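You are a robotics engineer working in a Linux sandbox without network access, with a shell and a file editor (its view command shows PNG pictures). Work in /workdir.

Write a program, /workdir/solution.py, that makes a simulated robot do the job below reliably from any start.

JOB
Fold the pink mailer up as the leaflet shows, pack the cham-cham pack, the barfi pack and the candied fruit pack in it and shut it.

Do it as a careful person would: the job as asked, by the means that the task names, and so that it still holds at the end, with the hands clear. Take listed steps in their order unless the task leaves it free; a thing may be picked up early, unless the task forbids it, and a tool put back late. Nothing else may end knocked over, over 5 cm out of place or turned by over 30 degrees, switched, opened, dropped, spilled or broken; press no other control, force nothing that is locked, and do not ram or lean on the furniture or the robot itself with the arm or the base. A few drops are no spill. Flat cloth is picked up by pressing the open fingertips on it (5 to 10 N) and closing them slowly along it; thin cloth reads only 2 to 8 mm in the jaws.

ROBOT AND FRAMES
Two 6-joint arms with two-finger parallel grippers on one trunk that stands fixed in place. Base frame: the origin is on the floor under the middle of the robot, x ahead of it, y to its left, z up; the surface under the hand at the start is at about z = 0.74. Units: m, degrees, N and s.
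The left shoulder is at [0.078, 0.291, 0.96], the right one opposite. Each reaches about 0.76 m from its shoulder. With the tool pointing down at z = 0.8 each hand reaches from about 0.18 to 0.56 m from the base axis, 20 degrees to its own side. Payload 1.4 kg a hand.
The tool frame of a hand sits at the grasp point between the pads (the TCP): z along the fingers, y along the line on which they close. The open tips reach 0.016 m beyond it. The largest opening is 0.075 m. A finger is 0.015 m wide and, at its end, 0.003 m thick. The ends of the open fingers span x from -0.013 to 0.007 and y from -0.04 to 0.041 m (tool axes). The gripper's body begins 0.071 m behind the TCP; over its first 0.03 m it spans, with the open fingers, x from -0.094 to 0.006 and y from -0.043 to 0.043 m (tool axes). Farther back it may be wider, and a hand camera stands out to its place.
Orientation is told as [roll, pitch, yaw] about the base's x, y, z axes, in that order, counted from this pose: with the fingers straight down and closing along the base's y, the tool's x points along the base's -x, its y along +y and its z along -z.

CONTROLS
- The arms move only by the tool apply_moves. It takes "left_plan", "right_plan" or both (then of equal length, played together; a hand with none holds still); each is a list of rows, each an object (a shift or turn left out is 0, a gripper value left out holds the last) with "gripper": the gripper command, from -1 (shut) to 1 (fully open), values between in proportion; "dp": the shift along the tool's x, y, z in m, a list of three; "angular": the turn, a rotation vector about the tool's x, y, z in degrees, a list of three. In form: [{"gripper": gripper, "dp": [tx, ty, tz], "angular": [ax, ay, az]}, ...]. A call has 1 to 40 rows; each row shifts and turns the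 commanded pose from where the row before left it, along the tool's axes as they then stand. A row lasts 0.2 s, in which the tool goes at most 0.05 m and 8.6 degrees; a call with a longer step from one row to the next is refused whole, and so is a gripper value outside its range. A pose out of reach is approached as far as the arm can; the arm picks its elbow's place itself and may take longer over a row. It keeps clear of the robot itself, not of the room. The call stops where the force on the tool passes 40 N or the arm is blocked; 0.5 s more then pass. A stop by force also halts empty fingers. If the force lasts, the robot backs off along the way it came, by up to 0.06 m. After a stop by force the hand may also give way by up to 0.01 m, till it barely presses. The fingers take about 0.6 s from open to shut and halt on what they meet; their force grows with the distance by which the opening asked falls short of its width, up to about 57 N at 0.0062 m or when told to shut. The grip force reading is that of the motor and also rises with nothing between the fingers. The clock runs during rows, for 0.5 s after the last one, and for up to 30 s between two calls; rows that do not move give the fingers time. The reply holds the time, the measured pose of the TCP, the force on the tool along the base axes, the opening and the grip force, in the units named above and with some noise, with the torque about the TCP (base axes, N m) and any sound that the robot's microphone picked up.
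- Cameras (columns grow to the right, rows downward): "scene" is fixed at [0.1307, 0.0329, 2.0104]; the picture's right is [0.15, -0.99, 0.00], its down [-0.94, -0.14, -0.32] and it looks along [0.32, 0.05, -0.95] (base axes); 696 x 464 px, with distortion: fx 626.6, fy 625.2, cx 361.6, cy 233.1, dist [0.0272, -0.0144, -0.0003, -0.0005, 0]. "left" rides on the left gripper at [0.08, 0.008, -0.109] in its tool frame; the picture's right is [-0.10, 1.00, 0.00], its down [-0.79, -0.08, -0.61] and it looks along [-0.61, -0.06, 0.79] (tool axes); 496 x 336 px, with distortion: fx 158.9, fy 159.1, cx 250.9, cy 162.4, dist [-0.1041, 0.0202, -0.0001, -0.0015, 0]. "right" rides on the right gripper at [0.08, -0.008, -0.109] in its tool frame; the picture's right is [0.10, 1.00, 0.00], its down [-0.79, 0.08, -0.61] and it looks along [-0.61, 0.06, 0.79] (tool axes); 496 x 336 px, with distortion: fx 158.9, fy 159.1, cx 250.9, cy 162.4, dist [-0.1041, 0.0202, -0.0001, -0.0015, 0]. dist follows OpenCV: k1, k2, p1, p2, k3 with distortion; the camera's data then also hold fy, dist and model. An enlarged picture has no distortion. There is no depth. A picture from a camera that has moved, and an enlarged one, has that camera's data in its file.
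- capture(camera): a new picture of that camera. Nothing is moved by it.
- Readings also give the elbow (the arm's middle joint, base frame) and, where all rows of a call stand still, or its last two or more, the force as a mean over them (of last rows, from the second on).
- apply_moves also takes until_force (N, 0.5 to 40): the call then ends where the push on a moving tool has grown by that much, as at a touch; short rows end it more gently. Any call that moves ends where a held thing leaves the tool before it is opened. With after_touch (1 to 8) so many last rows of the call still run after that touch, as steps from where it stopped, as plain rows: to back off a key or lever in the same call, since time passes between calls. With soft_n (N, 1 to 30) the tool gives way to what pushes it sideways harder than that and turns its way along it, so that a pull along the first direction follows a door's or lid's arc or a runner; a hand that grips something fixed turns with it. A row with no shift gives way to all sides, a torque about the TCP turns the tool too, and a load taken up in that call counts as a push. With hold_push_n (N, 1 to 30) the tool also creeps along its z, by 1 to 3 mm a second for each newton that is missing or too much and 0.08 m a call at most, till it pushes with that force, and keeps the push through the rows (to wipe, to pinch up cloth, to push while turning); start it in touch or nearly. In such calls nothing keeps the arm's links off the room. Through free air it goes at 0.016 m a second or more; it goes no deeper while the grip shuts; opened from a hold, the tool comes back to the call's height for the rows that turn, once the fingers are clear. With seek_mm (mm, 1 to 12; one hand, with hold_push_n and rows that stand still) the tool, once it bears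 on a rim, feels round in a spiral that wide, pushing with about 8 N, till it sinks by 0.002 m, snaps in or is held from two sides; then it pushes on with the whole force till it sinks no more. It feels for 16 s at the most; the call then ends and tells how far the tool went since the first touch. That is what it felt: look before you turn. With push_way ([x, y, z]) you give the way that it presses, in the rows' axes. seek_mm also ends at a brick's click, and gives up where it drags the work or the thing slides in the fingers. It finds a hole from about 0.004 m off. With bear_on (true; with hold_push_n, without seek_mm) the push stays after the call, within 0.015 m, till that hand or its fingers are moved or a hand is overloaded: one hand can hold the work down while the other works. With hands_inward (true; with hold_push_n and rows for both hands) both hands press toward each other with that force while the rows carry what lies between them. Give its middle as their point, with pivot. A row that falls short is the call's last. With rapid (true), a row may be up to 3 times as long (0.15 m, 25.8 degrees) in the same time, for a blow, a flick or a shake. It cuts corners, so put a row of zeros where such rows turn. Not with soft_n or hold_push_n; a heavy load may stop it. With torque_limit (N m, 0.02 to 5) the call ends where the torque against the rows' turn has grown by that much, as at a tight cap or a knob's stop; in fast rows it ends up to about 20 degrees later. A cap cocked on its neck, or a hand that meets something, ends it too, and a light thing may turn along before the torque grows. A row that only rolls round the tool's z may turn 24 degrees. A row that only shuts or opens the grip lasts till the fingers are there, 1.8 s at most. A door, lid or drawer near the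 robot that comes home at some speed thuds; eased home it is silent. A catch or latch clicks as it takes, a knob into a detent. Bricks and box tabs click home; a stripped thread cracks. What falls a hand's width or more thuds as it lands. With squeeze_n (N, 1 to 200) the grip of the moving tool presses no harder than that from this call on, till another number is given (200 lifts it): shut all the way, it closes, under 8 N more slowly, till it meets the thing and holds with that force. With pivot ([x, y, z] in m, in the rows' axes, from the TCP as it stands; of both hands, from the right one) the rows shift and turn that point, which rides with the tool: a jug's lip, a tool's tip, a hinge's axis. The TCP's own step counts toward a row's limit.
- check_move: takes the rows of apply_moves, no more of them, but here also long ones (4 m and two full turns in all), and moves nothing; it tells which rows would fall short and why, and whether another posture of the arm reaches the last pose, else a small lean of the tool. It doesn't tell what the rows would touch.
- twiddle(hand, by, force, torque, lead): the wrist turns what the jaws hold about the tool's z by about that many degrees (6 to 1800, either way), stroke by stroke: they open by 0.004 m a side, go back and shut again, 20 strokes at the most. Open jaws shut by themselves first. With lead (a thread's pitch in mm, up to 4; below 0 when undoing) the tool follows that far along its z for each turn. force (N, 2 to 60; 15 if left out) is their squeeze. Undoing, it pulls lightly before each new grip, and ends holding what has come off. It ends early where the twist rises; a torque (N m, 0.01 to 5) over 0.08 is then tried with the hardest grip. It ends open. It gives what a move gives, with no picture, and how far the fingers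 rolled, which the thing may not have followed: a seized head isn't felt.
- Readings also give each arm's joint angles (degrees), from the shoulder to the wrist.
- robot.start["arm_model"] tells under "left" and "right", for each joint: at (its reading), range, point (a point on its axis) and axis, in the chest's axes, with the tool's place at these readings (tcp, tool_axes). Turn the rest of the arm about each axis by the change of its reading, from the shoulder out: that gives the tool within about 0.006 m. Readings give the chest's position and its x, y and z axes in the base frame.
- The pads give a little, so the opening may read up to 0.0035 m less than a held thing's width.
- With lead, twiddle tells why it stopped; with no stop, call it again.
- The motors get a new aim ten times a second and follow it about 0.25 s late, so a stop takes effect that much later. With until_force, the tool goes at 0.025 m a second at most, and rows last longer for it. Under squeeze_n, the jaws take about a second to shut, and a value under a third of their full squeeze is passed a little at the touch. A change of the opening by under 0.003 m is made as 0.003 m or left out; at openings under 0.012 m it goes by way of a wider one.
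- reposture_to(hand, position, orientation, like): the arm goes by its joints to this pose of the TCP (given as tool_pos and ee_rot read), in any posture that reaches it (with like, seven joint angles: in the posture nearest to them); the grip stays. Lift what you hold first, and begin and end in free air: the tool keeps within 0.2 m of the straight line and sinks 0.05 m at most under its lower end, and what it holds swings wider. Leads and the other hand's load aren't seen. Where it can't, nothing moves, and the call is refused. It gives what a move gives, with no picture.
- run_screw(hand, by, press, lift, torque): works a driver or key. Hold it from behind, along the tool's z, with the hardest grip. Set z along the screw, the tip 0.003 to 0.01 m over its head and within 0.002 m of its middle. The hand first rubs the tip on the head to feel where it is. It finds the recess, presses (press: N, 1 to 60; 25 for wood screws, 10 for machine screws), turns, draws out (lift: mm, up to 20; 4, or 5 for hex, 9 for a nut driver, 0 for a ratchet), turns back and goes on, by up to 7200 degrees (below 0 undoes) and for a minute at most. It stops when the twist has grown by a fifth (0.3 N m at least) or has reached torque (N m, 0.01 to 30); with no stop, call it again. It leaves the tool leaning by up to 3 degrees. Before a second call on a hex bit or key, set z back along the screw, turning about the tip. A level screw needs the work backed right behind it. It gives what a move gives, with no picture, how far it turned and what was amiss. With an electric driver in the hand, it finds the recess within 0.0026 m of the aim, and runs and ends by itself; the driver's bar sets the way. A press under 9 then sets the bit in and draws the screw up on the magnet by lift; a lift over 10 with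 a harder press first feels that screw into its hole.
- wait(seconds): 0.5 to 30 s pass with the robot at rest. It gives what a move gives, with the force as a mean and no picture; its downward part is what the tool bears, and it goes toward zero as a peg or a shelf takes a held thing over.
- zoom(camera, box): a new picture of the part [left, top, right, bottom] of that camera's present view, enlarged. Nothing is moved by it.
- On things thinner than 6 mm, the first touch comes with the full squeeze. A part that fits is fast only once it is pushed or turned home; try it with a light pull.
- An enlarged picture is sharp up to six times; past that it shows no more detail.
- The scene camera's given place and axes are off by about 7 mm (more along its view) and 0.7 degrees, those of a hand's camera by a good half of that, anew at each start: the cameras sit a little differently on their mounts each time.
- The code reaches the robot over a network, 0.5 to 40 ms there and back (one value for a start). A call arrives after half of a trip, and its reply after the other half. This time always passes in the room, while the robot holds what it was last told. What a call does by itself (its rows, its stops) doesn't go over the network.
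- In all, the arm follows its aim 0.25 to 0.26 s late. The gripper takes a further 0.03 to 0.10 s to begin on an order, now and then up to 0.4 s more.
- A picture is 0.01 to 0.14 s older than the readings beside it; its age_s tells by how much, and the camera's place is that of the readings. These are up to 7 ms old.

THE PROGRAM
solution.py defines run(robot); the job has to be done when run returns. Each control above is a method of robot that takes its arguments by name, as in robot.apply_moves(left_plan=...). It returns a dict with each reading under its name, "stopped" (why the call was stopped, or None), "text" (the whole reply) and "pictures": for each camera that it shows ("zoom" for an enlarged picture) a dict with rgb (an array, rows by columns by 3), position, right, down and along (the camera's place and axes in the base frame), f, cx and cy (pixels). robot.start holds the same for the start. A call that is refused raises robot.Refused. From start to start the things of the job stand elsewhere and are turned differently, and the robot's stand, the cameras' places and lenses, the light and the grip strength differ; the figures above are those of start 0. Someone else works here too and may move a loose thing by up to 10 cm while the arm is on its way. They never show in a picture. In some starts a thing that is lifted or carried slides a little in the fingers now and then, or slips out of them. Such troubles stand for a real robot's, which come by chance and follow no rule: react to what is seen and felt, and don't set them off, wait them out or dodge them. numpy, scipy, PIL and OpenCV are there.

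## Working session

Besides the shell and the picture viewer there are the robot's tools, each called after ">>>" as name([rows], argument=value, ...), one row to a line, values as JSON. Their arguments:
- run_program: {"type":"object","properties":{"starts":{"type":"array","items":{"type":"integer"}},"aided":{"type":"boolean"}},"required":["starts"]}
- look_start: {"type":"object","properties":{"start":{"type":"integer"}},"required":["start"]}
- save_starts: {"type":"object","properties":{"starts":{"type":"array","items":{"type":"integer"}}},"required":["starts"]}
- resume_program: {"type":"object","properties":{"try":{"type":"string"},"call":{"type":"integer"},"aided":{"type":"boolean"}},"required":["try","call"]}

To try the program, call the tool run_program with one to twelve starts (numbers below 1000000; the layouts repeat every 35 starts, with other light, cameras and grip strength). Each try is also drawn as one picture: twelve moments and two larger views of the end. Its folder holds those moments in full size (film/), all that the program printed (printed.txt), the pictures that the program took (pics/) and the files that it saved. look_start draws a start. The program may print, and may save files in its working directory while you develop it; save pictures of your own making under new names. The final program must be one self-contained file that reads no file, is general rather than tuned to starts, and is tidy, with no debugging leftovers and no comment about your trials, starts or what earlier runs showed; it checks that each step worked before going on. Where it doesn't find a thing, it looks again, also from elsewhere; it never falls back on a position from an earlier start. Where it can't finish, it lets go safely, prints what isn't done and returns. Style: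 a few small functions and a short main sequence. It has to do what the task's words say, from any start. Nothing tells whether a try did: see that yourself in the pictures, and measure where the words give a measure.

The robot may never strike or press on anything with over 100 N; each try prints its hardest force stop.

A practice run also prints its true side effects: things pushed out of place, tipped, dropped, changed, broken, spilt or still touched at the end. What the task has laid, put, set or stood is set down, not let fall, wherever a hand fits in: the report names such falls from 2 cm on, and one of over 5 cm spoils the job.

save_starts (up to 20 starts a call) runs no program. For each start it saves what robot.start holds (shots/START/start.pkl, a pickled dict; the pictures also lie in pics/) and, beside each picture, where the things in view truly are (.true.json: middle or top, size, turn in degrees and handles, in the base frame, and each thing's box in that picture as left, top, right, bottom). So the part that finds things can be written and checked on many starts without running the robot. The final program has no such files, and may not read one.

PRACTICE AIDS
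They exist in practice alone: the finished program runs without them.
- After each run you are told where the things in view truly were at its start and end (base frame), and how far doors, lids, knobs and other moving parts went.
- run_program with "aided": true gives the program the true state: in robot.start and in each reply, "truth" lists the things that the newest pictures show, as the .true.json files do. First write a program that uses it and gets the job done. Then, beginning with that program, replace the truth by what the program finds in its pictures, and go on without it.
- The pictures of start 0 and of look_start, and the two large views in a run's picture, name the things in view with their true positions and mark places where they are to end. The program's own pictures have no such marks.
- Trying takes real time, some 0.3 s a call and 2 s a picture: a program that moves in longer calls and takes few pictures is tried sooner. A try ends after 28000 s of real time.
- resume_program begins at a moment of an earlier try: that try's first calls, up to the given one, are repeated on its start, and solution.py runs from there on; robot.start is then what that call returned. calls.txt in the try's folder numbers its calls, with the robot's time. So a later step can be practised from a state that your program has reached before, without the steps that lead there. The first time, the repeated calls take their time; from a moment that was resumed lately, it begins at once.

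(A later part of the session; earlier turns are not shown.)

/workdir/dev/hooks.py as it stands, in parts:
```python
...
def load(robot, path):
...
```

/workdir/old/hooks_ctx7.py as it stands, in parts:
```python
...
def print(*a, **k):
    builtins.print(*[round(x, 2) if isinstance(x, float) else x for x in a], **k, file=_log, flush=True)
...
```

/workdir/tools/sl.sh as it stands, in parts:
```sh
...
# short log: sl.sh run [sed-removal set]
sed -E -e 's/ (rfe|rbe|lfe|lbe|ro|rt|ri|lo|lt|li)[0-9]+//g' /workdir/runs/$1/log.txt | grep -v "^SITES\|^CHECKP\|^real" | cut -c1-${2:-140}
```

View /workdir/view/a.png

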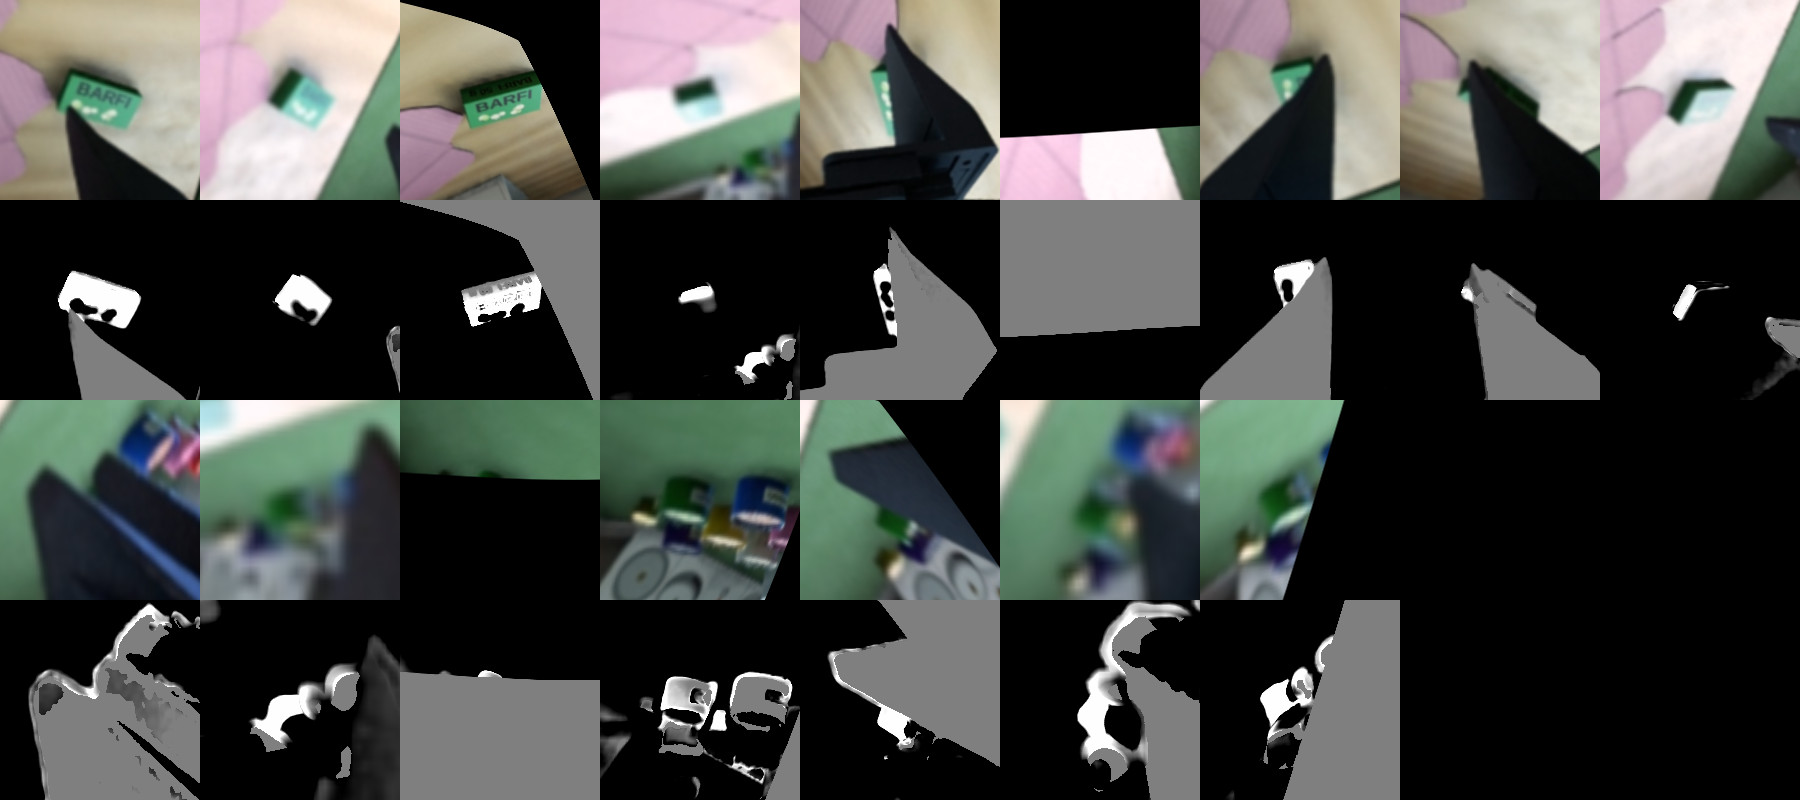

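```bash
cd /workdir; cat > /tmp/v2.py <<'E'
import glob,json,numpy as np,collections
P=collections.defaultdict(dict)
for d in sorted(glob.glob('/workdir/shots/*')):
    s=int(d.split('/')[-1].replace('start',''))
    for f in glob.glob(d+'/**/*.true.json',recursive=True):
        T=json.load(open(f)); T=T if isinstance(T,list) else T.get('things',T)
        for t in T:
            if 'centre' in t: P[s%35][t['name']]=np.array(t['centre'])*1000
for l in sorted(P):
    p=P[l]; m=p.get('pink mailer')
    print(l,*[f"{n[:4]}{p[n][:2].round().astype(int).tolist()}" for n in ('pink mailer','cham-cham pack','barfi pack','candied fruit pack','pistachio pot','green cradle') if n in p])
E
python3 /tmp/v2.py
```

```text
0 pink[466, 49] cham[556, -168] barf[458, 370] cand[713, 18]
1 pink[416, 39] cham[424, -270] barf[391, 291] cand[472, -183]
2 pink[372, 53] cham[293, -192] barf[355, 402] cand[560, -109]
3 pink[412, -28] cham[324, -349] barf[337, 260] cand[549, -364]
4 pink[413, -38] cham[364, -327] barf[533, 194] cand[507, -348] pist[613, 595] gree[589, -527]
5 pink[369, 21] cham[406, -297] barf[303, 250] cand[604, -270]
6 pink[404, 12] cham[400, -165] barf[414, 311] cand[603, -171]
7 pink[303, -181] cham[280, -388] barf[349, 210] cand[522, -270]
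8 pink[393, 37] cham[387, -262] barf[347, 296] cand[492, -250]
9 pink[311, 17] cham[348, -258] barf[443, 320] cand[458, -296]
10 pink[372, 64] cham[639, -111] barf[320, 310] cand[417, -185]
11 pink[293, -1] cham[256, -298] barf[338, 273] cand[515, -169]
12 pink[488, -122] cham[504, -290] barf[345, 262] cand[636, -359]
13 pink[423, 55] cham[435, -224] barf[468, 427] cand[665, -216]
14 pink[353, -29] cham[534, -403] barf[514, 119] cand[532, -289]
15 pink[332, 29] cham[276, -361] barf[478, 180] cand[392, -288]
16 pink[450, 61] cham[597, -257] barf[478, 408] cand[415, -243]
17 pink[362, -3] cham[399, -304] barf[297, 319] cand[529, -223]
18 pink[440, -31] cham[493, -274] barf[422, 214] cand[451, -352]
19 pink[476, 55] cham[571, -272] barf[612, 261] cand[652, -146]
20 pink[378, -52] cham[566, -274] barf[313, 268] cand[433, -327]
21 pink[431, -67] cham[359, -327] barf[429, 283] cand[682, -204]
22 pink[406, -29] cham[472, -317] barf[420, 261] cand[394, -246]
23 pink[450, -16] cham[445, -319] barf[511, 223] cand[589, -284]
24 pink[416, 73] cham[354, -204] barf[386, 373] cand[519, -200]
25 pink[411, 9] cham[383, -252] barf[393, 290] cand[633, -203]
26 pink[427, 51] cham[306, -306] barf[304, 294] cand[445, -208]
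27 pink[518, 27] cham[423, -301] barf[430, 266] cand[730, -209]
28 pink[334, 119] cham[278, -136] barf[305, 382] cand[468, -174]
29 pink[465, 40] cham[664, -225] barf[551, 389] cand[495, -209]
30 pink[394, 64] cham[582, -192] barf[462, 340] cand[446, -171]
31 pink[444, 133] cham[395, -177] barf[357, 395] cand[612, -38]
32 pink[354, 92] cham[287, -172] barf[260, 274] cand[430, -271]
33 pink[346, 85] cham[343, -217] barf[448, 362] cand[637, -118]
34 pink[412, -18] cham[368, -308] barf[470, 261] cand[538, -327]
```

```bash
cd /workdir; sed -n '/CHECKPOINT fold_right_side/,$p' runs/081_start66/log.txt | cut -c1-230 | head -75
```

```text
CHECKPOINT fold_right_side call 197 t 440.9 cpu30
TRY raise_back
#198 t446 raise_back:1476 l[-83 76 69] e[1 -1 -1] r0 w35.9 | [386 47 y-88] F84 rfe92 rbe97 rw1 lfe91 lbe97
#199 t447 take_card:990 l[-83 76 28] e[1 -2 -1] r0 w35.9 | [386 47 y-88] F84 rfe92 rbe97 rw1 lfe91 lbe97
#200 t449 take_card:991 l[-84 75 28] e[1 -2 -1] r0 w2.1 | [386 46 y-88] F84 rfe92 rbe97 rw1 lfe91 lbe90
#201 t451 raise_back:1479 l[-85 50 38] e[0 -2 0] r1 w2.1 | [386 46 y-88] F84 B45 rfe92 rbe97 rw1 lfe91 lbe90
#202 t456 raise_back:1481 r[86 45 90] e[1 1 -1] r0 w35.9 | [386 46 y-88] F84 B45 rfe92 rbe97 rw1 lfe91 lbe90
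#203 t457 take_card:990 r[88 50 44] e[3 0 -2] r0 w35.9 | [386 46 y-88] F84 B45 rfe92 rbe97 rw1 lfe91 lbe90
#204 t459 take_card:991 r[88 49 43] e[3 0 -3] r0 w2.1 | [386 46 y-88] F84 B45 rfe92 rbe90 rw1 lfe91 lbe90
#205 t462 raise_back:1483 l[-89 50 38] e[5 -2 0] r2 w2.1 r[83 48 44] e[7 -1 -2] r1 w2.1 | [403 85 y-89] F84 B44 rfe92 rbe92 rw1 lfe91 lbe88
#206 t463 raise_back:1485 l[-92 51 38] e[2 -1 0] r1 w36.1 r[83 48 44] e[7 -1 -2] r1 w2.1 | [403 85 y-89] F84 B44 rfe92 rbe92 rw1 lfe91 lbe88
#207 t464 raise_back:1486 l[-92 25 69] e[3 1 2] r0 w36.1 | [403 85 y-89] F84 B44 rfe92 rbe92 rw1 lfe91 lbe88
#208 t466 raise_back:1487 l[-150 -8 117] e[1 2 2] r0 w36.1 | [403 85 y-89] F84 B44 rfe92 rbe92 rw1 lfe91 lbe88
#209 t469 raise_back:1488 r[84 19 32] e[3 -1 0] r1 w2.1 | [398 90 y-86] t1 F84 B86 rfe93 rbe94 rw1 lfe91 lbe88
#210 t470 raise_back:1491 l[-89 -16 59] e[0 -1 0] r1 w36.1 | [398 90 y-86] t1 F84 B86 rfe93 rbe94 rw1 lfe91 lbe88
#211 t472 take_card:990 l[-86 19 16] e[-1 -3 -2] r0 w36.1 | [398 90 y-86] t1 F84 B86 rfe93 rbe94 rw1 lfe91 lbe88
#212 t473 take_card:991 l[-89 20 16] e[-2 -2 -2] r1 w2.1 | [398 89 y-86] t1 F84 B86 rfe93 rbe94 rw1 lfe86 lbe86
#213 t475 raise_back:1493 r[81 22 33] e[1 -1 0] r1 w25.0 | [397 89 y-87] t1 F84 B86 rfe82 rbe94 rw1 lfe86 lbe87
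#214 t476 raise_back:1494 r[76 -16 64] e[-2 -1 0] r1 w25.0 | [396 89 y-87] t1 F80 B86 rfe82 rbe94 rw1 lfe86 lbe87
#215 t479 raise_back:1495 r[211 -41 191] e[1 -1 1] r0 w0.0 | [397 89 y-87] t1 F80 B86 rfe82 rbe94 rw1 lfe86 lbe87
LOOK #216 agreed 0.96 [397 87 y-87] moved [ 5.5 -7.5  3. ] err [ 2.1 -0.8 -0.1] B87/86 cpu0.2  cham[ 523. -211.  752.]y-156 barf[347. 402. 750.]y11 cand[623. -96. 750.]y86
TRY roll_side 1
#217 t481 roll_side:1542 r[216 -13 88] e[0 -1 0] r1 w0.0 | [397 89 y-87] t1 F80 B86 rfe82 rbe94 rw1 lfe86 lbe87
#218 t483 roll_side:1543 l[-89 21 18] e[-1 0 0] r1 w2.1 r[231 -17 38] e[1 -3 0] r1 w0.0 | [398 90 y-87] t7 F80 B85 rfe82 rbe94 rw1 lfe86 lbe86 lo7
#219 t484 roll_side:1544 r[205 -16 11] e[3 -2 -1] r0 w0.0 | [398 90 y-86] t7 F80 B85 rfe82 rbe94 rw1 lfe86 lbe86 lo7
#220 t485 roll_side:1545 l[-87 19 14] e[-4 -5 -4] r1 w2.1 r[200 -20 21] e[-6 0 5] r2 w0.0 | [398 92 y-85] F80 B86 rfe82 rbe94 rw1 ro11 rt6 ri6 lfe83 lbe86 lo1
LOOK #222 agreed 0.82 [397 91 y-82] moved [-4.5  1.   4.5] err [ 0.6 -0.8  2.4] B87/86 cpu0.3  cham[ 523. -211.  752.]y-156 barf[347. 402. 750.]y11 cand[623. -96. 750.]y86
#223 t489 roll_side:1547 r[115 -15 95] e[-3 1 3] r1 w53.8 | [398 92 y-85] F80 B86 rfe89 rbe94 rw1 ro87 rt7 ri6 lfe83 lbe86 lo1
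#224 t491 roll_side:1548 r[85 -15 86] e[-5 -1 2] r2 w53.8 | [397 93 y-86] F80 B86 rfe92 rbe95 rw1 ro91 rt38 ri13 lfe84 lbe86 lo1
#225 t493 roll_side:1550 r[78 -15 56] e[-2 -2 0] r1 w63.8 | [397 93 y-86] F81 B86 rfe91 rbe95 rw1 ro91 rt67 ri31 lfe84 lbe86 lo1
#226 t496 roll_side:1555 r[93 -15 13] e[6 -1 -3] r1 w24.8 | [397 91 y-85] F81 B86 rfe90 rbe89 rw1 ro90 rt70 ri106 lfe84 lbe86 lo1
#227 t497 roll_side:1557 r[87 -16 20] e[-2 -1 -2] r1 w24.8 | [398 91 y-85] F81 B86 rfe89 rbe89 rw1 ro89 rt67 ri103 lfe84 lbe86 lo1
#228 t499 roll_side:1558 r[87 -16 20] e[-2 -1 -2] r1 w8.4 | [398 90 y-85] F81 B86 rfe90 rbe90 rw1 ro90 rt69 ri111 lfe84 lbe86 lo1
#229 t500 stroke_down:1573 r[87 -15 22] e[-2 -1 -1] r1 w18.5 | [398 90 y-85] F81 B86 rfe89 rbe89 rw1 ro90 rt66 ri107 lfe84 lbe86 lo1
#230 t501 stroke_down:1574 r[87 -15 22] e[-2 0 -3] r1 w18.5 | [398 90 y-85] F81 B86 rfe89 rbe89 rw1 ro90 rt65 ri107 lfe84 lbe86 lo1
#231 t503 stroke_down:1575 r[88 -15 22] e[-1 -1 -2] r1 w8.6 | [398 90 y-85] F81 B86 rfe90 rbe90 rw1 ro90 rt67 ri113 lfe84 lbe86 lo1
#232 t506 stroke_down:1576 r[88 -16 21] e[-1 -1 14] r1 w8.6 | [398 90 y-85] F81 B86 rfe90 rbe90 rw1 ro90 rt67 ri113 lfe84 lbe86 lo1
#233 t508 stroke_down:1573 r[86 -13 12] e[-3 2 5] r1 w17.6 | [398 90 y-85] F81 B86 rfe89 rbe89 rw1 ro90 rt63 ri110 lfe84 lbe86 lo1
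#234 t509 stroke_down:1574 r[86 -14 22] e[-3 1 -2] r1 w17.8 | [398 90 y-85] F81 B86 rfe89 rbe89 rw1 ro90 rt62 ri110 lfe84 lbe86 lo1
#235 t511 stroke_down:1575 r[88 -15 23] e[-1 0 -1] r0 w9.0 | [398 90 y-85] F81 B86 rfe90 rbe90 rw1 ro90 rt64 ri116 lfe84 lbe86 lo1
#236 t514 stroke_down:1576 r[89 -14 8] e[0 -1 1] r1 w9.2 | [397 90 y-86] F81 B86 rfe90 rbe90 rw1 ro90 rt66 ri114 lfe84 lbe86 lo1
#237 t516 stroke_down:1573 r[90 -15 8] e[1 -1 0] r1 w18.3 | [398 90 y-86] F81 B86 rfe90 rbe90 rw1 ro90 rt64 ri112 lfe84 lbe86 lo1
#238 t516 stroke_down:1574 r[85 -13 25] e[-3 2 1] r1 w18.3 | [398 89 y-85] F81 B86 rfe89 rbe90 rw1 ro90 rt60 ri110 lfe84 lbe86 lo1
#239 t519 stroke_down:1575 r[88 -13 25] e[-1 1 1] r1 w9.0 | [398 90 y-86] F81 B86 rfe90 rbe90 rw1 ro90 rt63 ri117 lfe84 lbe86 lo1
#240 t522 stroke_down:1576 r[88 -14 8] e[0 0 0] r1 w9.2 | [397 89 y-86] F81 B86 rfe90 rbe90 rw1 ro90 rt66 ri114 lfe84 lbe86 lo1
#241 t524 stroke_down:1573 r[89 -13 8] e[1 0 0] r1 w18.3 | [397 89 y-86] F81 B86 rfe90 rbe90 rw1 ro90 rt64 ri113 lfe84 lbe86 lo1
#242 t524 stroke_down:1574 r[86 -11 25] e[-2 3 1] r1 w18.3 | [398 89 y-86] F81 B86 rfe89 rbe90 rw1 ro90 rt60 ri111 lfe84 lbe86 lo1
#243 t527 stroke_down:1575 r[88 -12 26] e[0 3 1] r0 w8.4 | [398 89 y-86] F81 B86 rfe90 rbe90 rw1 ro90 rt62 ri117 lfe84 lbe86 lo1
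#244 t530 stroke_down:1576 r[88 -11 25] e[0 2 17] r1 w8.4 | [397 89 y-86] F81 B86 rfe90 rbe90 rw1 ro90 rt62 ri118 lfe84 lbe86 lo1
#245 t531 stroke_down:1573 r[86 -10 16] e[-2 4 8] r1 w18.5 | [398 89 y-86] F81 B86 rfe89 rbe90 rw1 ro90 rt60 ri112 lfe84 lbe86
#246 t532 stroke_down:1574 r[86 -13 27] e[-2 1 3] r1 w18.7 | [398 89 y-86] F81 B86 rfe89 rbe90 rw1 ro90 rt58 ri112 lfe84 lbe86
#247 t535 stroke_down:1575 r[87 -14 28] e[0 0 3] r1 w8.4 | [398 89 y-86] F81 B86 rfe90 rbe90 rw1 ro90 rt61 ri118 lfe84 lbe86
#248 t538 stroke_down:1576 r[88 -13 26] e[0 0 19] r1 w8.4 | [397 89 y-86] F81 B86 rfe90 rbe90 rw1 ro90 rt62 ri118 lfe84 lbe86
#249 t540 stroke_down:1573 r[88 -14 9] e[0 0 2] r1 w17.6 | [398 89 y-86] F81 B86 rfe90 rbe90 rw1 ro90 rt61 ri114 lfe84 lbe86
#250 t540 stroke_down:1574 r[86 -13 21] e[-2 1 -3] r0 w17.6 | [398 89 y-86] F81 B86 rfe89 rbe90 rw1 ro90 rt59 ri112 lfe84 lbe86
#251 t543 stroke_down:1575 r[87 -14 22] e[-1 0 -2] r0 w8.8 | [398 89 y-86] F81 B86 rfe90 rbe90 rw1 ro90 rt61 ri118 lfe84 lbe86
#252 t546 stroke_down:1576 r[88 -14 7] e[0 -1 0] r1 w9.2 | [397 89 y-86] F81 B86 rfe90 rbe90 rw1 ro90 rt64 ri116 lfe84 lbe86
#253 t547 stroke_down:1573 r[86 -12 8] e[-2 0 1] r1 w18.3 | [397 89 y-86] F81 B86 rfe89 rbe90 rw1 ro90 rt62 ri112 lfe84 lbe86
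#254 t548 stroke_down:1574 r[85 -13 25] e[-3 1 1] r1 w18.3 | [398 89 y-86] F81 B86 rfe89 rbe90 rw1 ro90 rt58 ri111 lfe84 lbe86
#255 t551 stroke_down:1575 r[88 -14 25] e[0 1 0] r1 w8.4 | [398 89 y-86] F81 B86 rfe90 rbe90 rw1 ro90 rt61 ri118 lfe84 lbe86
#256 t554 stroke_down:1576 r[88 -13 24] e[0 0 16] r1 w8.4 | [397 89 y-86] F81 B86 rfe90 rbe90 rw1 ro90 rt61 ri118 lfe84 lbe86
#257 t556 roll_side:1564 r[87 -12 10] e[-1 2 2] r1 w22.5 | [398 89 y-86] F81 B86 rfe89 rbe90 rw1 ro90 rt59 ri112 lfe84 lbe86
#258 t557 roll_side:1565 r[93 -40 68] e[1 3 0] r1 w21.6 | [393 91 y-89] F81 B86 rfe88 rbe90 rw1 ro75 rt40 ri73 lfe87 lbe89
#259 t559 roll_side:1566 r[192 0 109] e[-1 -1 2] r0 w21.6 l[-86 19 16] e[1 -1 -2] r0 w2.1 | [394 90 y-90] t1 F81 B86 rfe88 rbe90 rw1 ro75 rt38 ri71 lfe88 lbe89
#260 t560 roll_side:1567 l[-86 20 16] e[1 -1 -2] r0 w30.0 | [393 90 y-90] F81 B42 rfe88 rbe90 rw1 ro52 rt38 ri70 lfe88 lbe89
#261 t562 roll_side:1568 l[-88 -26 93] e[0 1 1] r0 w30.0 | [393 90 y-90] F81 B42 rfe88 rbe90 rw1 ro52 rt38 ri70 lfe88 lbe89
#262 t565 logged:1882 l[-214 -30 188] e[0 0 -2] r0 w0.0 r[217 -34 188] e[1 0 -2] r0 w0.0 | [393 90 y-90] F81 B42 rfe88 rbe90 rw1 ro52 rt38 ri70 lfe88 lbe89
LOOK #264 agreed 0.98 [394 89 y-89] moved [-2.2 -2.  -2. ] err [0.9 1.3 0.6] B40/42 ro46/52 rt86/38 ri10/70 cpu0.8  cham[ 523. -211.  752.]y-156 barf[347. 402. 750.]y11 cand[623. -96. 750.]y86
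TRY raise_back
#265 t569 raise_back:1476 l[-83 27 70] e[1 1 1] r0 w35.9 | [393 90 y-90] F81 B42 rfe88 rbe90 rw1 ro52 rt38 ri70 lfe88 lbe89
#266 t570 take_card:990 l[-85 51 37] e[0 -1 -1] r0 w35.9 | [393 90 y-90] F81 B42 rfe88 rbe90 rw1 ro52 rt38 ri70 lfe88 lbe89
#267 t572 take_card:991 l[-87 52 37] e[0 -1 -2] r0 w2.1 | [393 88 y-90] F81 B42 rfe88 rbe90 rw1 ro52 rt38 ri70 lfe88 lbe90
#268 t573 raise_back:1479 l[-85 47 36] e[2 -2 -2] r0 w2.1 | [393 88 y-90] F81 B47 rfe88 rbe90 rw1 ro52 rt38 ri70 lfe88 lbe90
#269 t576 raise_back:1481 r[84 42 91] e[-2 -1 0] r0 w35.9 | [393 88 y-90] F81 B47 rfe88 rbe90 rw1 ro51 rt38 ri70 lfe88 lbe90
#270 t578 take_card:990 r[93 42 60] e[7 -8 14] r2 w36.1 | [393 88 y-90] F81 B47 rfe88 rbe82 rw1 ro44 rt41 ri72 lfe88 lbe90
```

```bash
cd /workdir; sed -n '/CHECKPOINT fold_right_side/,$p' runs/081_start17/log.txt | cut -c1-200 | sed -n '10,30p'; for f in runs/0[78]*_start*/log.txt; do n=$(basename $(dirname $f)); a=$(grep -m1 -A1 'TRY roll_side 1' $f | tail -1 | sed -E 's/.*\| //'); [ -z "$a" ] && a=$(grep -m1 'roll_side:' $f | sed -E 's/.*\| //'); b=$(grep -m4 'roll_side:' $f | tail -1 | sed -E 's/^[^ ]+ [^ ]+ [^ ]+ //; s/ r\[.*\| / /'); [ -n "$a" ] && echo "$n $a || $b" | sed -E 's/ [lr]w[0-9]//g; s/ ro[0-9]+ rt[0-9]+ ri[0-9]+//'; done | cut -c1-190
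```

```text
#166 t397 raise_back:1483 l[-88 52 38] e[-1 -2 -1] r1 w2.2 r[86 49 43] e[3 -4 -3] r1 w2.2 | [401 -3 y-89] F84 B45 rfe91 rbe91 rw1 lfe92 lbe90 lw1
#167 t398 raise_back:1485 l[-88 52 37] e[-1 -1 -2] r1 w36.0 r[86 49 43] e[3 -4 -3] r1 w2.2 | [401 -3 y-89] F84 B44 rfe91 rbe91 rw1 lfe92 lbe90 lw1
#168 t400 raise_back:1486 l[-85 26 67] e[3 1 1] r0 w36.0 | [401 -3 y-89] F84 B44 rfe91 rbe91 rw1 lfe92 lbe90 lw1
#169 t401 raise_back:1487 l[-142 -7 118] e[1 2 3] r1 w36.0 | [401 -3 y-89] F84 B44 rfe91 rbe91 rw1 lfe92 lbe90 lw1
#170 t404 raise_back:1488 r[84 18 28] e[1 -4 -4] r1 w2.2 | [401 -3 y-89] F84 B88 rfe91 rbe91 rw1 lfe92 lbe90 lw1
#171 t406 raise_back:1491 l[-88 -28 59] e[-1 -1 0] r0 w36.0 | [401 -3 y-89] F84 B88 rfe91 rbe91 rw1 lfe92 lbe90 lw1
#172 t407 take_card:990 l[-87 8 14] e[-1 -3 -4] r1 w36.0 | [401 -3 y-89] F84 B88 rfe91 rbe91 rw1 lfe92 lbe90 lw1
#173 t409 take_card:991 l[-87 10 16] e[-1 -1 -2] r0 w2.2 | [401 -3 y-90] F84 B88 rfe91 rbe91 rw1 lfe90 lbe90 lw1
#174 t410 raise_back:1493 r[82 22 31] e[0 -2 -1] r0 w25.2 | [401 -3 y-90] F84 B88 rfe91 rbe91 rw1 lfe90 lbe90 lw1
#175 t412 raise_back:1494 r[79 -16 65] e[-4 -1 1] r1 w25.2 | [401 -3 y-90] F84 B88 rfe91 rbe91 rw1 lfe90 lbe90 lw1
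#176 t414 raise_back:1495 r[213 -34 188] e[0 0 -2] r0 w0.0 | [401 -4 y-90] F84 B88 rfe91 rbe91 rw1 lfe90 lbe90 lw1
LOOK #177 agreed 0.94 [404 -3 y-90] moved [ 1.3  3.8 -0.5] err [-1.1  3.4 -0.3] B89/88 cpu0.2  cham[ 393. -304.  752.]y-172 barf[293. 320. 750.]y78 cand[ 523. -223.  750.]y13
TRY roll_side 1
#178 t417 roll_side:1542 r[216 -9 86] e[3 -1 -2] r1 w0.0 | [401 -4 y-90] F84 B88 rfe91 rbe91 rw1 lfe90 lbe90 lw1
#179 t418 roll_side:1543 l[-88 10 18] e[-1 -1 -1] r1 w2.2 r[229 -9 36] e[1 -2 -2] r0 w0.0 | [400 -2 y-90] t7 F84 B88 rfe91 rbe91 rw1 lfe90 lbe90 lw1 lo6
#180 t420 roll_side:1544 r[201 -9 10] e[1 -2 -2] r1 w0.0 | [400 -2 y-90] t7 F84 B88 rfe91 rbe91 rw1 lfe90 lbe90 lw1 lo6
#181 t421 roll_side:1545 l[-85 8 15] e[-3 -3 -3] r0 w2.2 r[199 -8 18] e[-6 -3 2] r2 w0.0 | [399 1 y-91] F84 B88 rfe91 rbe91 rw1 ro11 rt7 ri6 lfe91 lbe91 lw1 lo1
LOOK #183 agreed 0.84 [401 3 y-88] moved [-5.5 -3.   2.8] err [-1.6  2.5  2.9] B90/88 cpu0.3  cham[ 393. -304.  752.]y-172 barf[293. 320. 750.]y78 cand[ 523. -223.  750.]y13
#184 t424 roll_side:1547 r[112 -5 93] e[-5 0 1] r1 w53.6 | [399 1 y-91] F84 B88 rfe91 rbe91 rw1 ro88 rt7 ri6 lfe91 lbe91 lw1 lo1
#185 t426 roll_side:1548 r[83 -7 82] e[-5 -3 -1] r1 w53.6 | [399 1 y-91] F84 B88 rfe91 rbe92 rw1 ro90 rt42 ri13 lfe91 lbe91 lw1 lo1
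#186 t428 roll_side:1550 r[77 -7 54] e[-1 -3 -1] r1 w64.1 | [399 1 y-91] F84 B88 rfe91 rbe92 rw1 ro90 rt86 ri12 lfe91 lbe91 lw1 lo1
070_start13 [400 38 y-88] t2 F85 B86 rfe88 rbe94 lfe86 lbe87 || l[-85 16 14] e[-1 -3 -4] r1 w2.2 [398 42 y-87] F85 B88 rfe88 rbe94 lfe85 lbe87 lo1
072_start0 [400 22 y-88] F81 B87 rfe85 rbe94 lfe87 lbe87 || l[-88 14 16] e[-3 -1 -2] r0 w2.2 [400 25 y-87] F81 B87 rfe85 rbe94 lfe86 lbe87 lo1
072_start13 [402 35 y-90] F84 B88 rfe92 rbe92 lfe89 lbe89 || l[-84 6 17] e[-1 -3 -1] r1 w1.9 [404 38 y-89] F84 B88 rfe92 rbe92 lfe89 lbe89 lo1
072_start37 [397 23 y-88] F83 B87 rfe93 rbe92 lfe88 lbe88 || l[-86 11 14] e[-3 -4 -4] r1 w2.2 [398 27 y-88] F83 B86 rfe93 rbe92 lfe88 lbe89 lo1
072_start40 [401 -0 y-90] F84 B87 rfe93 rbe90 lfe90 lbe90 || l[-85 6 15] e[-1 -4 -3] r1 w2.2 [399 3 y-90] F84 B87 rfe93 rbe90 lfe91 lbe91 lo1
072_start41 [399 25 y-89] t1 F83 B86 rfe81 rbe94 lfe87 lbe88 || l[-87 13 16] e[-1 -2 -2] r1 w2.0 [400 29 y-87] F83 B86 rfe81 rbe94 lfe86 lbe88 lo1
072_start43 [398 -2 y-90] F84 B88 rfe92 rbe91 lfe90 lbe90 || l[-86 11 16] e[-3 -3 -2] r1 w2.1 [398 1 y-89] F84 B88 rfe92 rbe91 lfe89 lbe89 lo1
072_start49 [398 -1 y-89] F84 B87 rfe92 rbe91 lfe88 lbe89 || l[-84 11 16] e[-1 -4 -2] r1 w2.2 [396 3 y-89] F84 B87 rfe92 rbe91 lfe89 lbe90 lo1
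072_start51 [398 29 y-87] F82 B87 rfe84 rbe95 lfe85 lbe86 || l[-88 18 16] e[-3 -3 -2] r1 w2.2 [399 33 y-86] F82 B87 rfe84 rbe95 lfe84 lbe86 lo1
072_start52 [400 -5 y-90] F84 B87 rfe92 rbe91 lfe90 lbe90 || l[-86 7 16] e[-2 -2 -2] r1 w2.2 [400 -2 y-91] F84 B87 rfe92 rbe91 lfe91 lbe91 lo1
072_start53 [402 -0 y-88] F83 B88 rfe91 rbe92 lfe88 lbe88 || l[-87 11 15] e[-4 -4 -3] r1 w2.2 [402 4 y-87] F83 B88 rfe91 rbe92 lfe87 lbe88 lo1
075_start52 [401 -2 y-90] F88 B87 rfe89 rbe89 lfe90 lbe90 lo1 || r[86 8 18] e[0 -2 0] r0 w8.6 l[-194 -12 21] e[7 -1 4] r2 w0.0 | [402 -5 y-91] t1 F88 B87 rfe90 rbe90 ro90 rt94 ri87 lfe90 lbe
076_start20 [399 1 y-90] F84 B86 rfe92 rbe91 lfe89 lbe89 || l[-86 11 16] e[-3 -4 -2] r1 w2.2 [398 4 y-90] F84 B86 rfe92 rbe91 lfe90 lbe90 lo1
076_start22 [397 0 y-91] F84 B87 rfe92 rbe90 lfe90 lbe90 || l[-84 17 20] e[-4 7 2] r3 w2.0 [406 5 y-87] F83 B63 rfe92 rbe90 lfe88 lbe89 lo1
076_start23 [401 -1 y-90] F84 B87 rfe86 rbe92 lfe90 lbe90 || l[-87 8 15] e[-2 -4 -3] r1 w2.1 [401 1 y-89] F84 B87 rfe86 rbe92 lfe89 lbe89 lo1
076_start24 [397 78 y-86] t2 F82 B85 rfe87 rbe96 lfe83 lbe85 || l[-89 21 14] e[-5 -5 -4] r2 w2.2 [397 83 y-83] F82 B86 rfe87 rbe96 lfe81 lbe84 lo1
076_start25 [400 -1 y-89] F85 B86 rfe92 rbe91 lfe89 lbe89 || l[-86 11 17] e[-1 -2 -1] r1 w2.0 [398 1 y-89] F85 B87 rfe92 rbe91 lfe90 lbe90 lo1
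076_start26 [401 -1 y-90] F82 B87 rfe92 rbe91 lfe89 lbe89 || l[-85 9 15] e[-3 -2 -3] r1 w2.0 [400 3 y-91] F82 B87 rfe92 rbe91 lfe91 lbe91 lo1
076_start30 [397 -2 y-89] F83 B87 rfe92 rbe92 lfe89 lbe89 || l[-86 12 16] e[-2 -2 -2] r1 w2.1 [398 0 y-89] F83 B87 rfe92 rbe92 lfe88 lbe89 lo1
076_start33 [396 19 y-87] t1 F84 B86 rfe82 rbe94 lfe87 lbe88 || l[-86 12 14] e[-2 -6 -4] r1 w2.0 [395 22 y-87] F84 B86 rfe82 rbe94 lfe87 lbe88 lo1
076_start39 [398 1 y-90] F84 B86 rfe92 rbe90 lfe90 lbe90 || l[-85 8 15] e[-2 -1 -3] r1 w1.9 [400 3 y-90] F84 B87 rfe92 rbe90 lfe90 lbe90 lo1
076_start52 [398 -2 y-89] t1 F84 B86 rfe93 rbe92 lfe88 lbe89 || l[-87 10 14] e[-3 -4 -4] r1 w2.2 [397 1 y-88] F84 B87 rfe93 rbe92 lfe88 lbe88 lo1
076_start53 [402 -0 y-90] F84 B88 rfe91 rbe91 lfe90 lbe90 || l[-84 5 15] e[-2 -3 -3] r1 w2.2 [402 4 y-91] F84 B88 rfe91 rbe91 lfe91 lbe91 lo1
076_start55 [402 -3 y-90] F84 B87 rfe91 rbe91 lfe89 lbe90 || l[-85 8 15] e[-3 -4 -3] r1 w2.2 [401 1 y-90] F84 B87 rfe91 rbe91 lfe90 lbe90 lo1
081_start17 [401 -4 y-90] F84 B88 rfe91 rbe91 lfe90 lbe90 || l[-85 8 15] e[-3 -3 -3] r0 w2.2 [399 1 y-91] F84 B88 rfe91 rbe91 lfe91 lbe91 lo1
081_start20 [401 -3 y-90] F83 B87 rfe91 rbe91 lfe89 lbe89 || l[-86 9 16] e[-3 -3 -2] r1 w2.2 [401 -0 y-89] F83 B87 rfe91 rbe91 lfe89 lbe90 lo1
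081_start22 [401 -3 y-90] F85 B88 rfe91 rbe91 lfe89 lbe90 || l[-85 10 17] e[1 -2 -1] r1 w2.0 [400 -1 y-90] F85 B88 rfe91 rbe91 lfe90 lbe90 lo1
081_start36 [400 0 y-90] F84 B87 rfe92 rbe91 lfe89 lbe89 || l[-85 13 15] e[-2 -2 -3] r1 w2.1 [399 4 y-89] F84 B87 rfe92 rbe91 lfe89 lbe90 lo1
081_start39 [399 1 y-90] F83 B87 rfe92 rbe91 lfe89 lbe89 || l[-85 13 15] e[-2 0 -3] r0 w2.2 [398 4 y-90] F83 B88 rfe92 rbe91 lfe90 lbe90 lo1
081_start4 [401 -1 y-90] F84 B87 rfe92 rbe91 lfe90 lbe90 || l[-86 14 17] e[-2 -1 -1] r1 w2.2 [400 1 y-88] F84 B87 rfe92 rbe91 lfe88 lbe89 lo1
081_start44 [401 -1 y-89] F83 B87 rfe91 rbe91 lfe89 lbe89 || l[-84 6 15] e[-4 -4 -3] r1 w2.1 [400 4 y-89] F83 B87 rfe91 rbe91 lfe89 lbe90 lo1
081_start53 [401 -2 y-89] F83 B87 rfe83 rbe92 lfe88 lbe89 || l[-86 10 15] e[-2 -4 -3] r1 w2.2 [399 1 y-89] F83 B87 rfe83 rbe92 lfe89 lbe89 lo1
081_start54 [400 -2 y-90] t1 F83 B87 rfe92 rbe91 lfe90 lbe90 || l[-84 11 17] e[-1 -2 -1] r1 w2.0 [396 1 y-90] F83 B87 rfe92 rbe91 lfe90 lbe90 lo1
081_start55 [399 -3 y-91] F84 B87 rfe91 rbe90 lfe91 lbe91 || l[-84 8 16] e[-3 -3 -2] r1 w2.2 [398 1 y-91] F84 B87 rfe91 rbe90 lfe91 lbe91 lo1
081_start56 [398 -1 y-89] t1 F84 B88 rfe91 rbe92 lfe88 lbe89 || l[-87 14 16] e[-2 -3 -2] r1 w2.2 [396 1 y-89] F84 B88 rfe91 rbe92 lfe88 lbe89 lo1
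081_start66 [397 89 y-87] t1 F80 B86 rfe82 rbe94 lfe86 lbe87 || l[-87 19 14] e[-4 -5 -4] r1 w2.1 [398 92 y-85] F80 B86 rfe82 rbe94 lfe83 lbe86 lo1
```

```bash
cd /workdir; sed -n '/CHECKPOINT fold_flap/,$p' runs/081_start44/log.txt | sed -E 's/ (rfe|rbe|lfe|lbe|ro|rt|ri|lo|lt|li)[0-9]+//g; s/cpu.*//' | cut -c1-170; grep -h -B1 -A1 'roll_side:1545' runs/081_*/log.txt | grep LOOK | cut -c1-110
```

```text
CHECKPOINT fold_flap call 325 t 695.0 
TRY crease_flap
#326 t703 crease_flap:1687 r[110 49 204] e[0 0 -1] r1 w44.4 | [461 -9 y-89] F90 B90 L-1 rw92 lw92
#327 t704 take_card:990 r[51 55 190] e[-1 -1 0] r0 w44.4 | [461 -9 y-89] F90 B90 L-1 rw92 lw92
#328 t706 take_card:991 r[51 55 189] e[-1 -1 -1] r0 w2.1 | [461 -9 y-89] F90 B90 L-1 T1 rw92 lw92
#329 t707 crease_flap:1689 r[51 52 191] e[-1 0 1] r0 w2.1 | [461 -9 y-89] F90 B90 rw92 lw92
#330 t711 crease_flap:1691 r[51 14 156] e[0 -8 0] r2 w2.1 | [459 -10 y-87] F90 B90 L5 T92 rw92 lw92
#332 t720 crease_flap:1693 r[53 24 177] e[1 -2 2] r1 w2.1 | [460 -9 y-88] F90 B90 L1 T60 rw92 lw92
#333 t722 crease_flap:1694 r[53 23 177] e[0 -2 2] r1 w24.0 | [460 -9 y-88] F90 B90 L1 T54 rw92 lw92
#334 t723 crease_flap:1695 r[116 6 185] e[-2 2 -2] r1 w24.0 | [460 -9 y-88] F90 B90 L1 T54 rw92 lw92
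#335 t727 logged:1882 l[-216 -41 188] e[1 1 -2] r0 w0.0 r[211 -57 189] e[-2 2 -1] r0 w0.0 | [460 -9 y-88] F90 B90 L1 T54 rw92 lw92
LOOK #337 agreed 0.74 [463 -10 y-88] moved [0.2 1.  1. ] err [ 1.   2.8 -0.2] T55/54 L1/1 
#338 t732 logged:1882 l[-170 26 290] e[-1 0 0] r0 w0.0 r[173 13 290] e[2 0 0] r0 w0.0 | [460 -9 y-88] F90 B90 L1 T54 rw92 lw92
LOOK #340 agreed 0.75 [465 -11 y-87] moved [1.  2.5 1.6] err [1.8 4.3 0.4] T56/54 L0/1 
CHECKPOINT shut_lid call 340 t 731.6 
TRY tuck_in
#341 t736 tuck_in:1730 r[9 54 249] e[-5 7 9] r3 w48.3 | [460 -9 y-88] F90 B90 L1 T54 rw92 lw92
#342 t737 tuck_in:1731 r[12 40 194] e[-1 -6 -4] r2 w48.3 | [460 -9 y-88] F90 B90 L1 T54 rw92 lw92
#343 t741 tuck_in:1732 r[17 12 132] e[4 -12 -6] r3 w48.6 | [460 -9 y-88] F90 B91 L13 T111 rw92 lw92
#344 t747 tuck_in:1733 r[17 -33 88] e[-6 2 16] r3 w40.8 | [473 2 y-86] F91 B90 L60 T104 rw92 lw92
#345 t750 tuck_in:1737 r[21 -44 70] e[0 -3 4] r1 w46.8 | [469 -1 y-86] F91 B91 L86 T46 rw92 lw92
#346 t753 tuck_in:1739 r[19 -39 127] e[-2 1 1] r1 w47.1 | [469 -1 y-87] F91 B91 L50 T50 rw92 lw92
#347 t757 logged:1882 l[-211 -47 188] e[-1 0 -2] r0 w0.0 r[220 -72 191] e[1 -1 1] r0 w0.0 | [469 -1 y-87] F91 B91 L50 T50 rw92 lw92
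LOOK #349 agreed 0.97 [472 -3 y-87] moved [-8.   8.2  0.6] err [ 1.4  3.2 -0. ] L50/50 T52/50 
TRY tuck_in
#350 t762 tuck_in:1730 r[12 -31 189] e[-1 -3 0] r1 w74.7 | [469 -1 y-87] F91 B91 L50 T50 rw92 lw92
#351 t764 tuck_in:1731 r[12 -31 144] e[-1 -2 -3] r1 w74.7 | [469 -1 y-87] F91 B91 L50 T50 rw92 lw92
#352 t767 tuck_in:1732 r[18 -27 111] e[7 5 -1] r2 w75.0 | [499 3 y-79] F91 B91 L57 T77 rw92 lw92
#353 t770 tuck_in:1733 r[17 -90 38] e[9 -34 -34] r9 w41.1 | [500 3 y-79] F91 B91 L81 T70 rw92 lw92
#354 t774 tuck_in:1737 r[15 -99 37] e[11 -30 -29] r8 w47.1 | [505 4 y-77] F91 B91 L84 T63 rw92 lw92
#355 t776 tuck_in:1739 r[11 -90 123] e[0 -1 -3] r1 w47.1 | [522 15 y-77] F91 B91 L50 T64 rw92 lw92
#356 t780 logged:1882 l[-219 -63 191] e[1 1 1] r0 w0.0 r[201 -162 192] e[3 -1 2] r0 w0.0 | [522 15 y-77] F91 B91 L50 T64 rw92 lw92
LOOK #358 agreed 0.97 [526 13 y-77] moved [-12.5  54.5  10.1] err [2.5 3.4 0.2] L50/50 T64/64 
TRY tuck_in
#359 t786 tuck_in:1730 r[14 -26 179] e[0 -1 -3] r1 w75.0 | [522 15 y-77] F91 B91 L50 T64 rw92 lw92
#360 t788 tuck_in:1731 r[14 -27 137] e[-1 -2 -2] r1 w75.0 | [522 15 y-77] F91 B91 L50 T64 rw92 lw92
#361 t791 tuck_in:1732 r[23 -16 111] e[0 3 0] r1 w75.0 | [542 26 y-82] F91 B90 L63 T81 rw92 lw92
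#362 t795 tuck_in:1733 r[31 -57 59] e[4 -12 -12] r3 w42.0 | [545 27 y-84] F91 B91 L85 T53 rw92 lw92
#363 t798 tuck_in:1737 r[25 -41 82] e[-5 18 21] r7 w48.0 | [546 28 y-84] F91 B91 L87 T38 rw92 lw92
#364 t801 tuck_in:1739 r[28 -63 116] e[-1 -2 1] r2 w48.0 | [546 28 y-84] F91 B91 L63 T50 rw92 lw92
#365 t805 logged:1882 l[-222 -113 190] e[1 0 0] r0 w0.0 r[206 -161 192] e[2 -1 2] r0 w0.0 | [546 27 y-84] F91 B91 L63 T52 rw92 lw92
LOOK #367 agreed 0.98 [550 24 y-83] moved [-5.5 25.8 -6.5] err [2.7 3.4 0.7] L51/63 T58/52 
TRY tuck_in
#368 t810 tuck_in:1730 r[15 -30 183] e[0 -3 -2] r1 w74.7 | [546 27 y-84] F91 B91 L53 T52 rw92 lw92
#369 t812 tuck_in:1731 r[14 -29 140] e[-1 -1 -1] r0 w74.7 | [546 27 y-84] F91 B91 L53 T52 rw92 lw92
#370 t815 tuck_in:1732 r[24 1 116] e[2 11 4] r2 w74.7 | [560 34 y-93] F91 B90 L70 T64 rw92 lw92
#371 t818 tuck_in:1733 r[29 -48 60] e[4 -15 -12] r4 w41.7 | [560 33 y-93] F91 B91 L85 T61 rw92 lw92
#371 t818 tuck_in:1737 r[29 -48 60] e[4 -15 -12] r4 w41.7 | [560 33 y-93] F91 B91 L85 T61 rw92 lw92
FAILED tuck_in Failed the right hand cannot reach [519.   9. 823.]
#372 t820 release:954 l[-193 -161 189] e[2 0 0] r0 w20.1 | [560 33 y-93] F91 B91 L85 T60 rw92 lw92
#373 t821 release:955 l[-192 -166 230] e[2 3 1] r1 w20.1 | [560 33 y-93] F91 B91 L85 T60 rw92 lw92
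#374 t822 release:956 l[-192 -166 230] e[2 3 1] r1 w20.1 | [560 33 y-93] F91 B91 L85 T60 rw92 lw92
#375 t823 release:954 r[27 -50 61] e[-3 -2 2] r0 w61.8 | [560 34 y-93] F91 B91 L81 T61 rw92 lw92
#376 t825 release:955 r[59 -57 135] e[2 0 0] r0 w61.8 | [560 33 y-93] F91 B91 L53 T63 rw92 lw92
#377 t827 release:956 r[126 -51 134] e[-1 3 -1] r1 w61.8 | [560 33 y-93] F91 B91 L53 T63 rw92 lw92
#378 t831 logged:1882 l[-203 -159 191] e[0 2 1] r0 w0.0 r[225 -138 192] e[-1 1 2] r0 w0.0 | [560 33 y-93] F91 B91 L53 T63 rw92 lw92
LOOK #380 agreed 0.96 [563 31 y-92] moved [-5.5 14.  -8.9] err [1.1 3.  0.9] L48/53 T70/63 
TRY tuck_in
#381 t836 tuck_in:1730 r[12 -23 181] e[-1 -2 -1] r0 w75.0 | [560 33 y-93] F91 B91 L53 T63 rw92 lw92
#382 t838 tuck_in:1731 r[12 -24 137] e[-1 -2 -1] r0 w75.0 | [560 33 y-93] F91 B91 L53 T63 rw92 lw92
#383 t841 tuck_in:1732 r[20 -8 113] e[1 7 3] r1 w75.0 | [580 35 y-103] F91 B90 L71 T65 rw92 lw92
#384 t844 tuck_in:1733 r[29 -50 60] e[6 -10 -12] r3 w42.0 | [581 34 y-103] F91 B91 L85 T58 rw92 lw92
#385 t848 tuck_in:1737 r[6 -22 110] e[-21 29 48] r12 w47.7 | [581 35 y-103] F91 B91 L87 T38 rw92 lw92
#385 t848 tuck_in:1739 r[6 -22 110] e[-21 29 48] r12 w47.7 | [581 35 y-103] F91 B91 L87 T38 rw92 lw92
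FAILED tuck_in Failed the right hand cannot reach [525.  20. 863.]
#386 t849 release:954 l[-166 -212 189] e[0 0 0] r0 w20.1 | [581 35 y-103] F91 B91 L87 T35 rw92 lw92
#387 t851 release:955 l[-164 -217 230] e[1 3 1] r1 w20.1 | [581 35 y-103] F91 B91 L87 T34 rw92 lw92
#388 t852 release:956 l[-164 -217 230] e[1 3 1] r1 w20.1 | [581 35 y-103] F91 B91 L87 T34 rw92 lw92
#389 t853 release:954 r[22 -45 70] e[-1 -1 1] r1 w67.8 | [581 35 y-103] F91 B91 L83 T50 rw92 lw92
#390 t855 release:955 r[50 -36 147] e[1 -1 16] r2 w67.8 | [579 32 y-103] F91 B91 L53 T50 rw92 lw92
#391 t856 release:956 r[122 -23 126] e[6 -4 -5] r2 w67.8 | [579 32 y-103] F91 B91 L53 T50 rw92 lw92
#392 t861 logged:1882 l[-169 -213 191] e[0 0 1] r0 w0.0 r[250 -116 191] e[1 -1 1] r0 w0.0 | [579 32 y-103] F91 B91 L53 T50 rw92 lw92
LOOK #394 agreed 0.94 [581 30 y-102] moved [  1.  18. -10.] err [1.3 2.3 1.2] L46/53 T66/50 
GIVEN UP 394 the lid does not stay shut | run:1933 > shut_lid:1759
#395 t862 release:954 l[-170 -213 189] e[-1 0 -1] r0 w20.1 | [579 32 y-103] F91 B91 L53 T50 rw92 lw92
#396 t864 release:955 l[-168 -219 232] e[0 2 2] r1 w20.1 | [579 32 y-103] F91 B91 L53 T50 rw92 lw92
#397 t864 release:956 l[-168 -219 231] e[0 2 1] r1 w20.1 | [579 32 y-103] F91 B91 L53 T50 rw92 lw92
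#398 t866 release:954 r[250 -117 191] e[0 0 0] r0 w20.1 | [579 32 y-103] F91 B91 L53 T50 rw92 lw92
#399 t867 release:955 r[253 -121 229] e[1 4 -1] r0 w20.1 | [579 32 y-103] F91 B91 L53 T50 rw92 lw92
#400 t868 release:956 r[266 -119 232] e[2 3 2] r0 w20.1 | [579 32 y-103] F91 B91 L53 T50 rw92 lw92
real 1245.92 
LOOK #183 agreed 0.84 [401 3 y-88] moved [-5.5 -3.   2.8] err [-1.6  2.5  2.9] B90/88 cpu0.3  cham[ 393. -304.
LOOK #213 agreed 0.77 [400 -3 y-94] moved [-2.  -3.8 -5. ] err [-4.   0.7 -5. ] B90/88 cpu0.4  cham[ 393. -304
LOOK #173 agreed 0.76 [402 -1 y-85] moved [-3.  -1.   4.8] err [0.4 1.1 3.8] B89/87 cpu0.3  cham[ 565. -268.  
LOOK #203 agreed 0.71 [401 -7 y-93] moved [ 2.5 -3.  -4. ] err [ 1.4 -0.4 -3.7] B88/88 cpu0.3  cham[ 565. -268
LOOK #204 agreed 0.82 [402 -1 y-87] moved [-4.   0.5  3. ] err [-0.   2.1  2.9] B88/88 cpu0.3  cham[ 485. -304
LOOK #234 agreed 0.66 [402 -9 y-96] moved [ 2. -2. -6.] err [-2.1  3.3 -5.3] B90/88 cpu0.3  cham[ 485. -304.  
LOOK #206 agreed 0.78 [401 3 y-84] moved [-3.  -1.   5.8] err [0.8 1.7 4.8] B90/87 cpu0.3  cham[ 429. -288.  7
LOOK #240 agreed 0.72 [400 1 y-94] moved [-1.  -1.  -4.8] err [-1.7  0.7 -4.5] B88/88 cpu0.3  cham[ 429. -288.
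LOOK #173 agreed 0.82 [401 1 y-86] moved [-2.   0.   3.5] err [2.8 2.1 3.1] B90/88 cpu0.3  cham[ 376. -317.  7
LOOK #203 agreed 0.67 [398 -4 y-97] moved [-0.2 -1.5 -7.2] err [-0.1  2.4 -7.3] B92/88 cpu0.4  cham[ 376. -317
LOOK #174 agreed 0.79 [402 -1 y-85] moved [-2.  1.  5.] err [2.2 2.5 3.4] B88/87 cpu0.3  cham[ 376. -318.  752
LOOK #204 agreed 0.75 [401 -6 y-92] moved [ 3.2 -1.5 -4. ] err [ 1.5  0.9 -4.1] B89/88 cpu0.4  cham[ 376. -318
LOOK #181 agreed 0.77 [404 4 y-85] moved [-6.  -0.   4.9] err [0.1 3.5 4.4] B89/87 cpu0.3  cham[ 322. -273.  7
LOOK #215 agreed 0.66 [401 -1 y-95] moved [-2.  -5.  -5.8] err [-0.9 -0.5 -5.9] B88/87 cpu0.3  cham[ 322. -273
LOOK #184 agreed 0.74 [402 -0 y-86] moved [-3.5 -0.2  3.1] err [1.5 3.  2.7] B89/87 cpu0.4  cham[ 473. -303.  
LOOK #218 agreed 0.79 [398 -4 y-92] moved [-0.5 -5.  -4.5] err [-0.6 -0.6 -4.3] B88/88 cpu0.4  cham[ 473. -303
LOOK #174 agreed 0.81 [399 -2 y-87] moved [-3.5 -2.   3. ] err [3.2 2.6 3.3] B88/87 cpu0.3  cham[ 572. -271.  
LOOK #204 agreed 0.73 [399 -7 y-95] moved [ 3.2  1.5 -4.5] err [ 3.9  0.1 -4.2] B88/87 cpu0.4  cham[ 572. -271
LOOK #166 agreed 0.81 [401 -2 y-88] moved [-4.  1.  3.] err [2.5 2.8 2.8] B89/87 cpu0.4  cham[ 565. -268.  752
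LOOK #200 agreed 0.70 [399 -7 y-94] moved [ 2.5 -2.  -3. ] err [ 3.3  0.2 -2.8] B88/87 cpu0.3  cham[ 565. -268
LOOK #174 agreed 0.79 [397 2 y-84] moved [-3.  -4.   5.2] err [-0.4  0.5  4.7] B91/88 cpu0.3  cham[ 348. -331.
LOOK #204 agreed 0.72 [398 -3 y-94] moved [ 0.8  0.  -6. ] err [-0.  -0.6 -5.6] B90/88 cpu0.3  cham[ 348. -331
LOOK #222 agreed 0.82 [397 91 y-82] moved [-4.5  1.   4.5] err [ 0.6 -0.8  2.4] B87/86 cpu0.3  cham[ 523. -211
```

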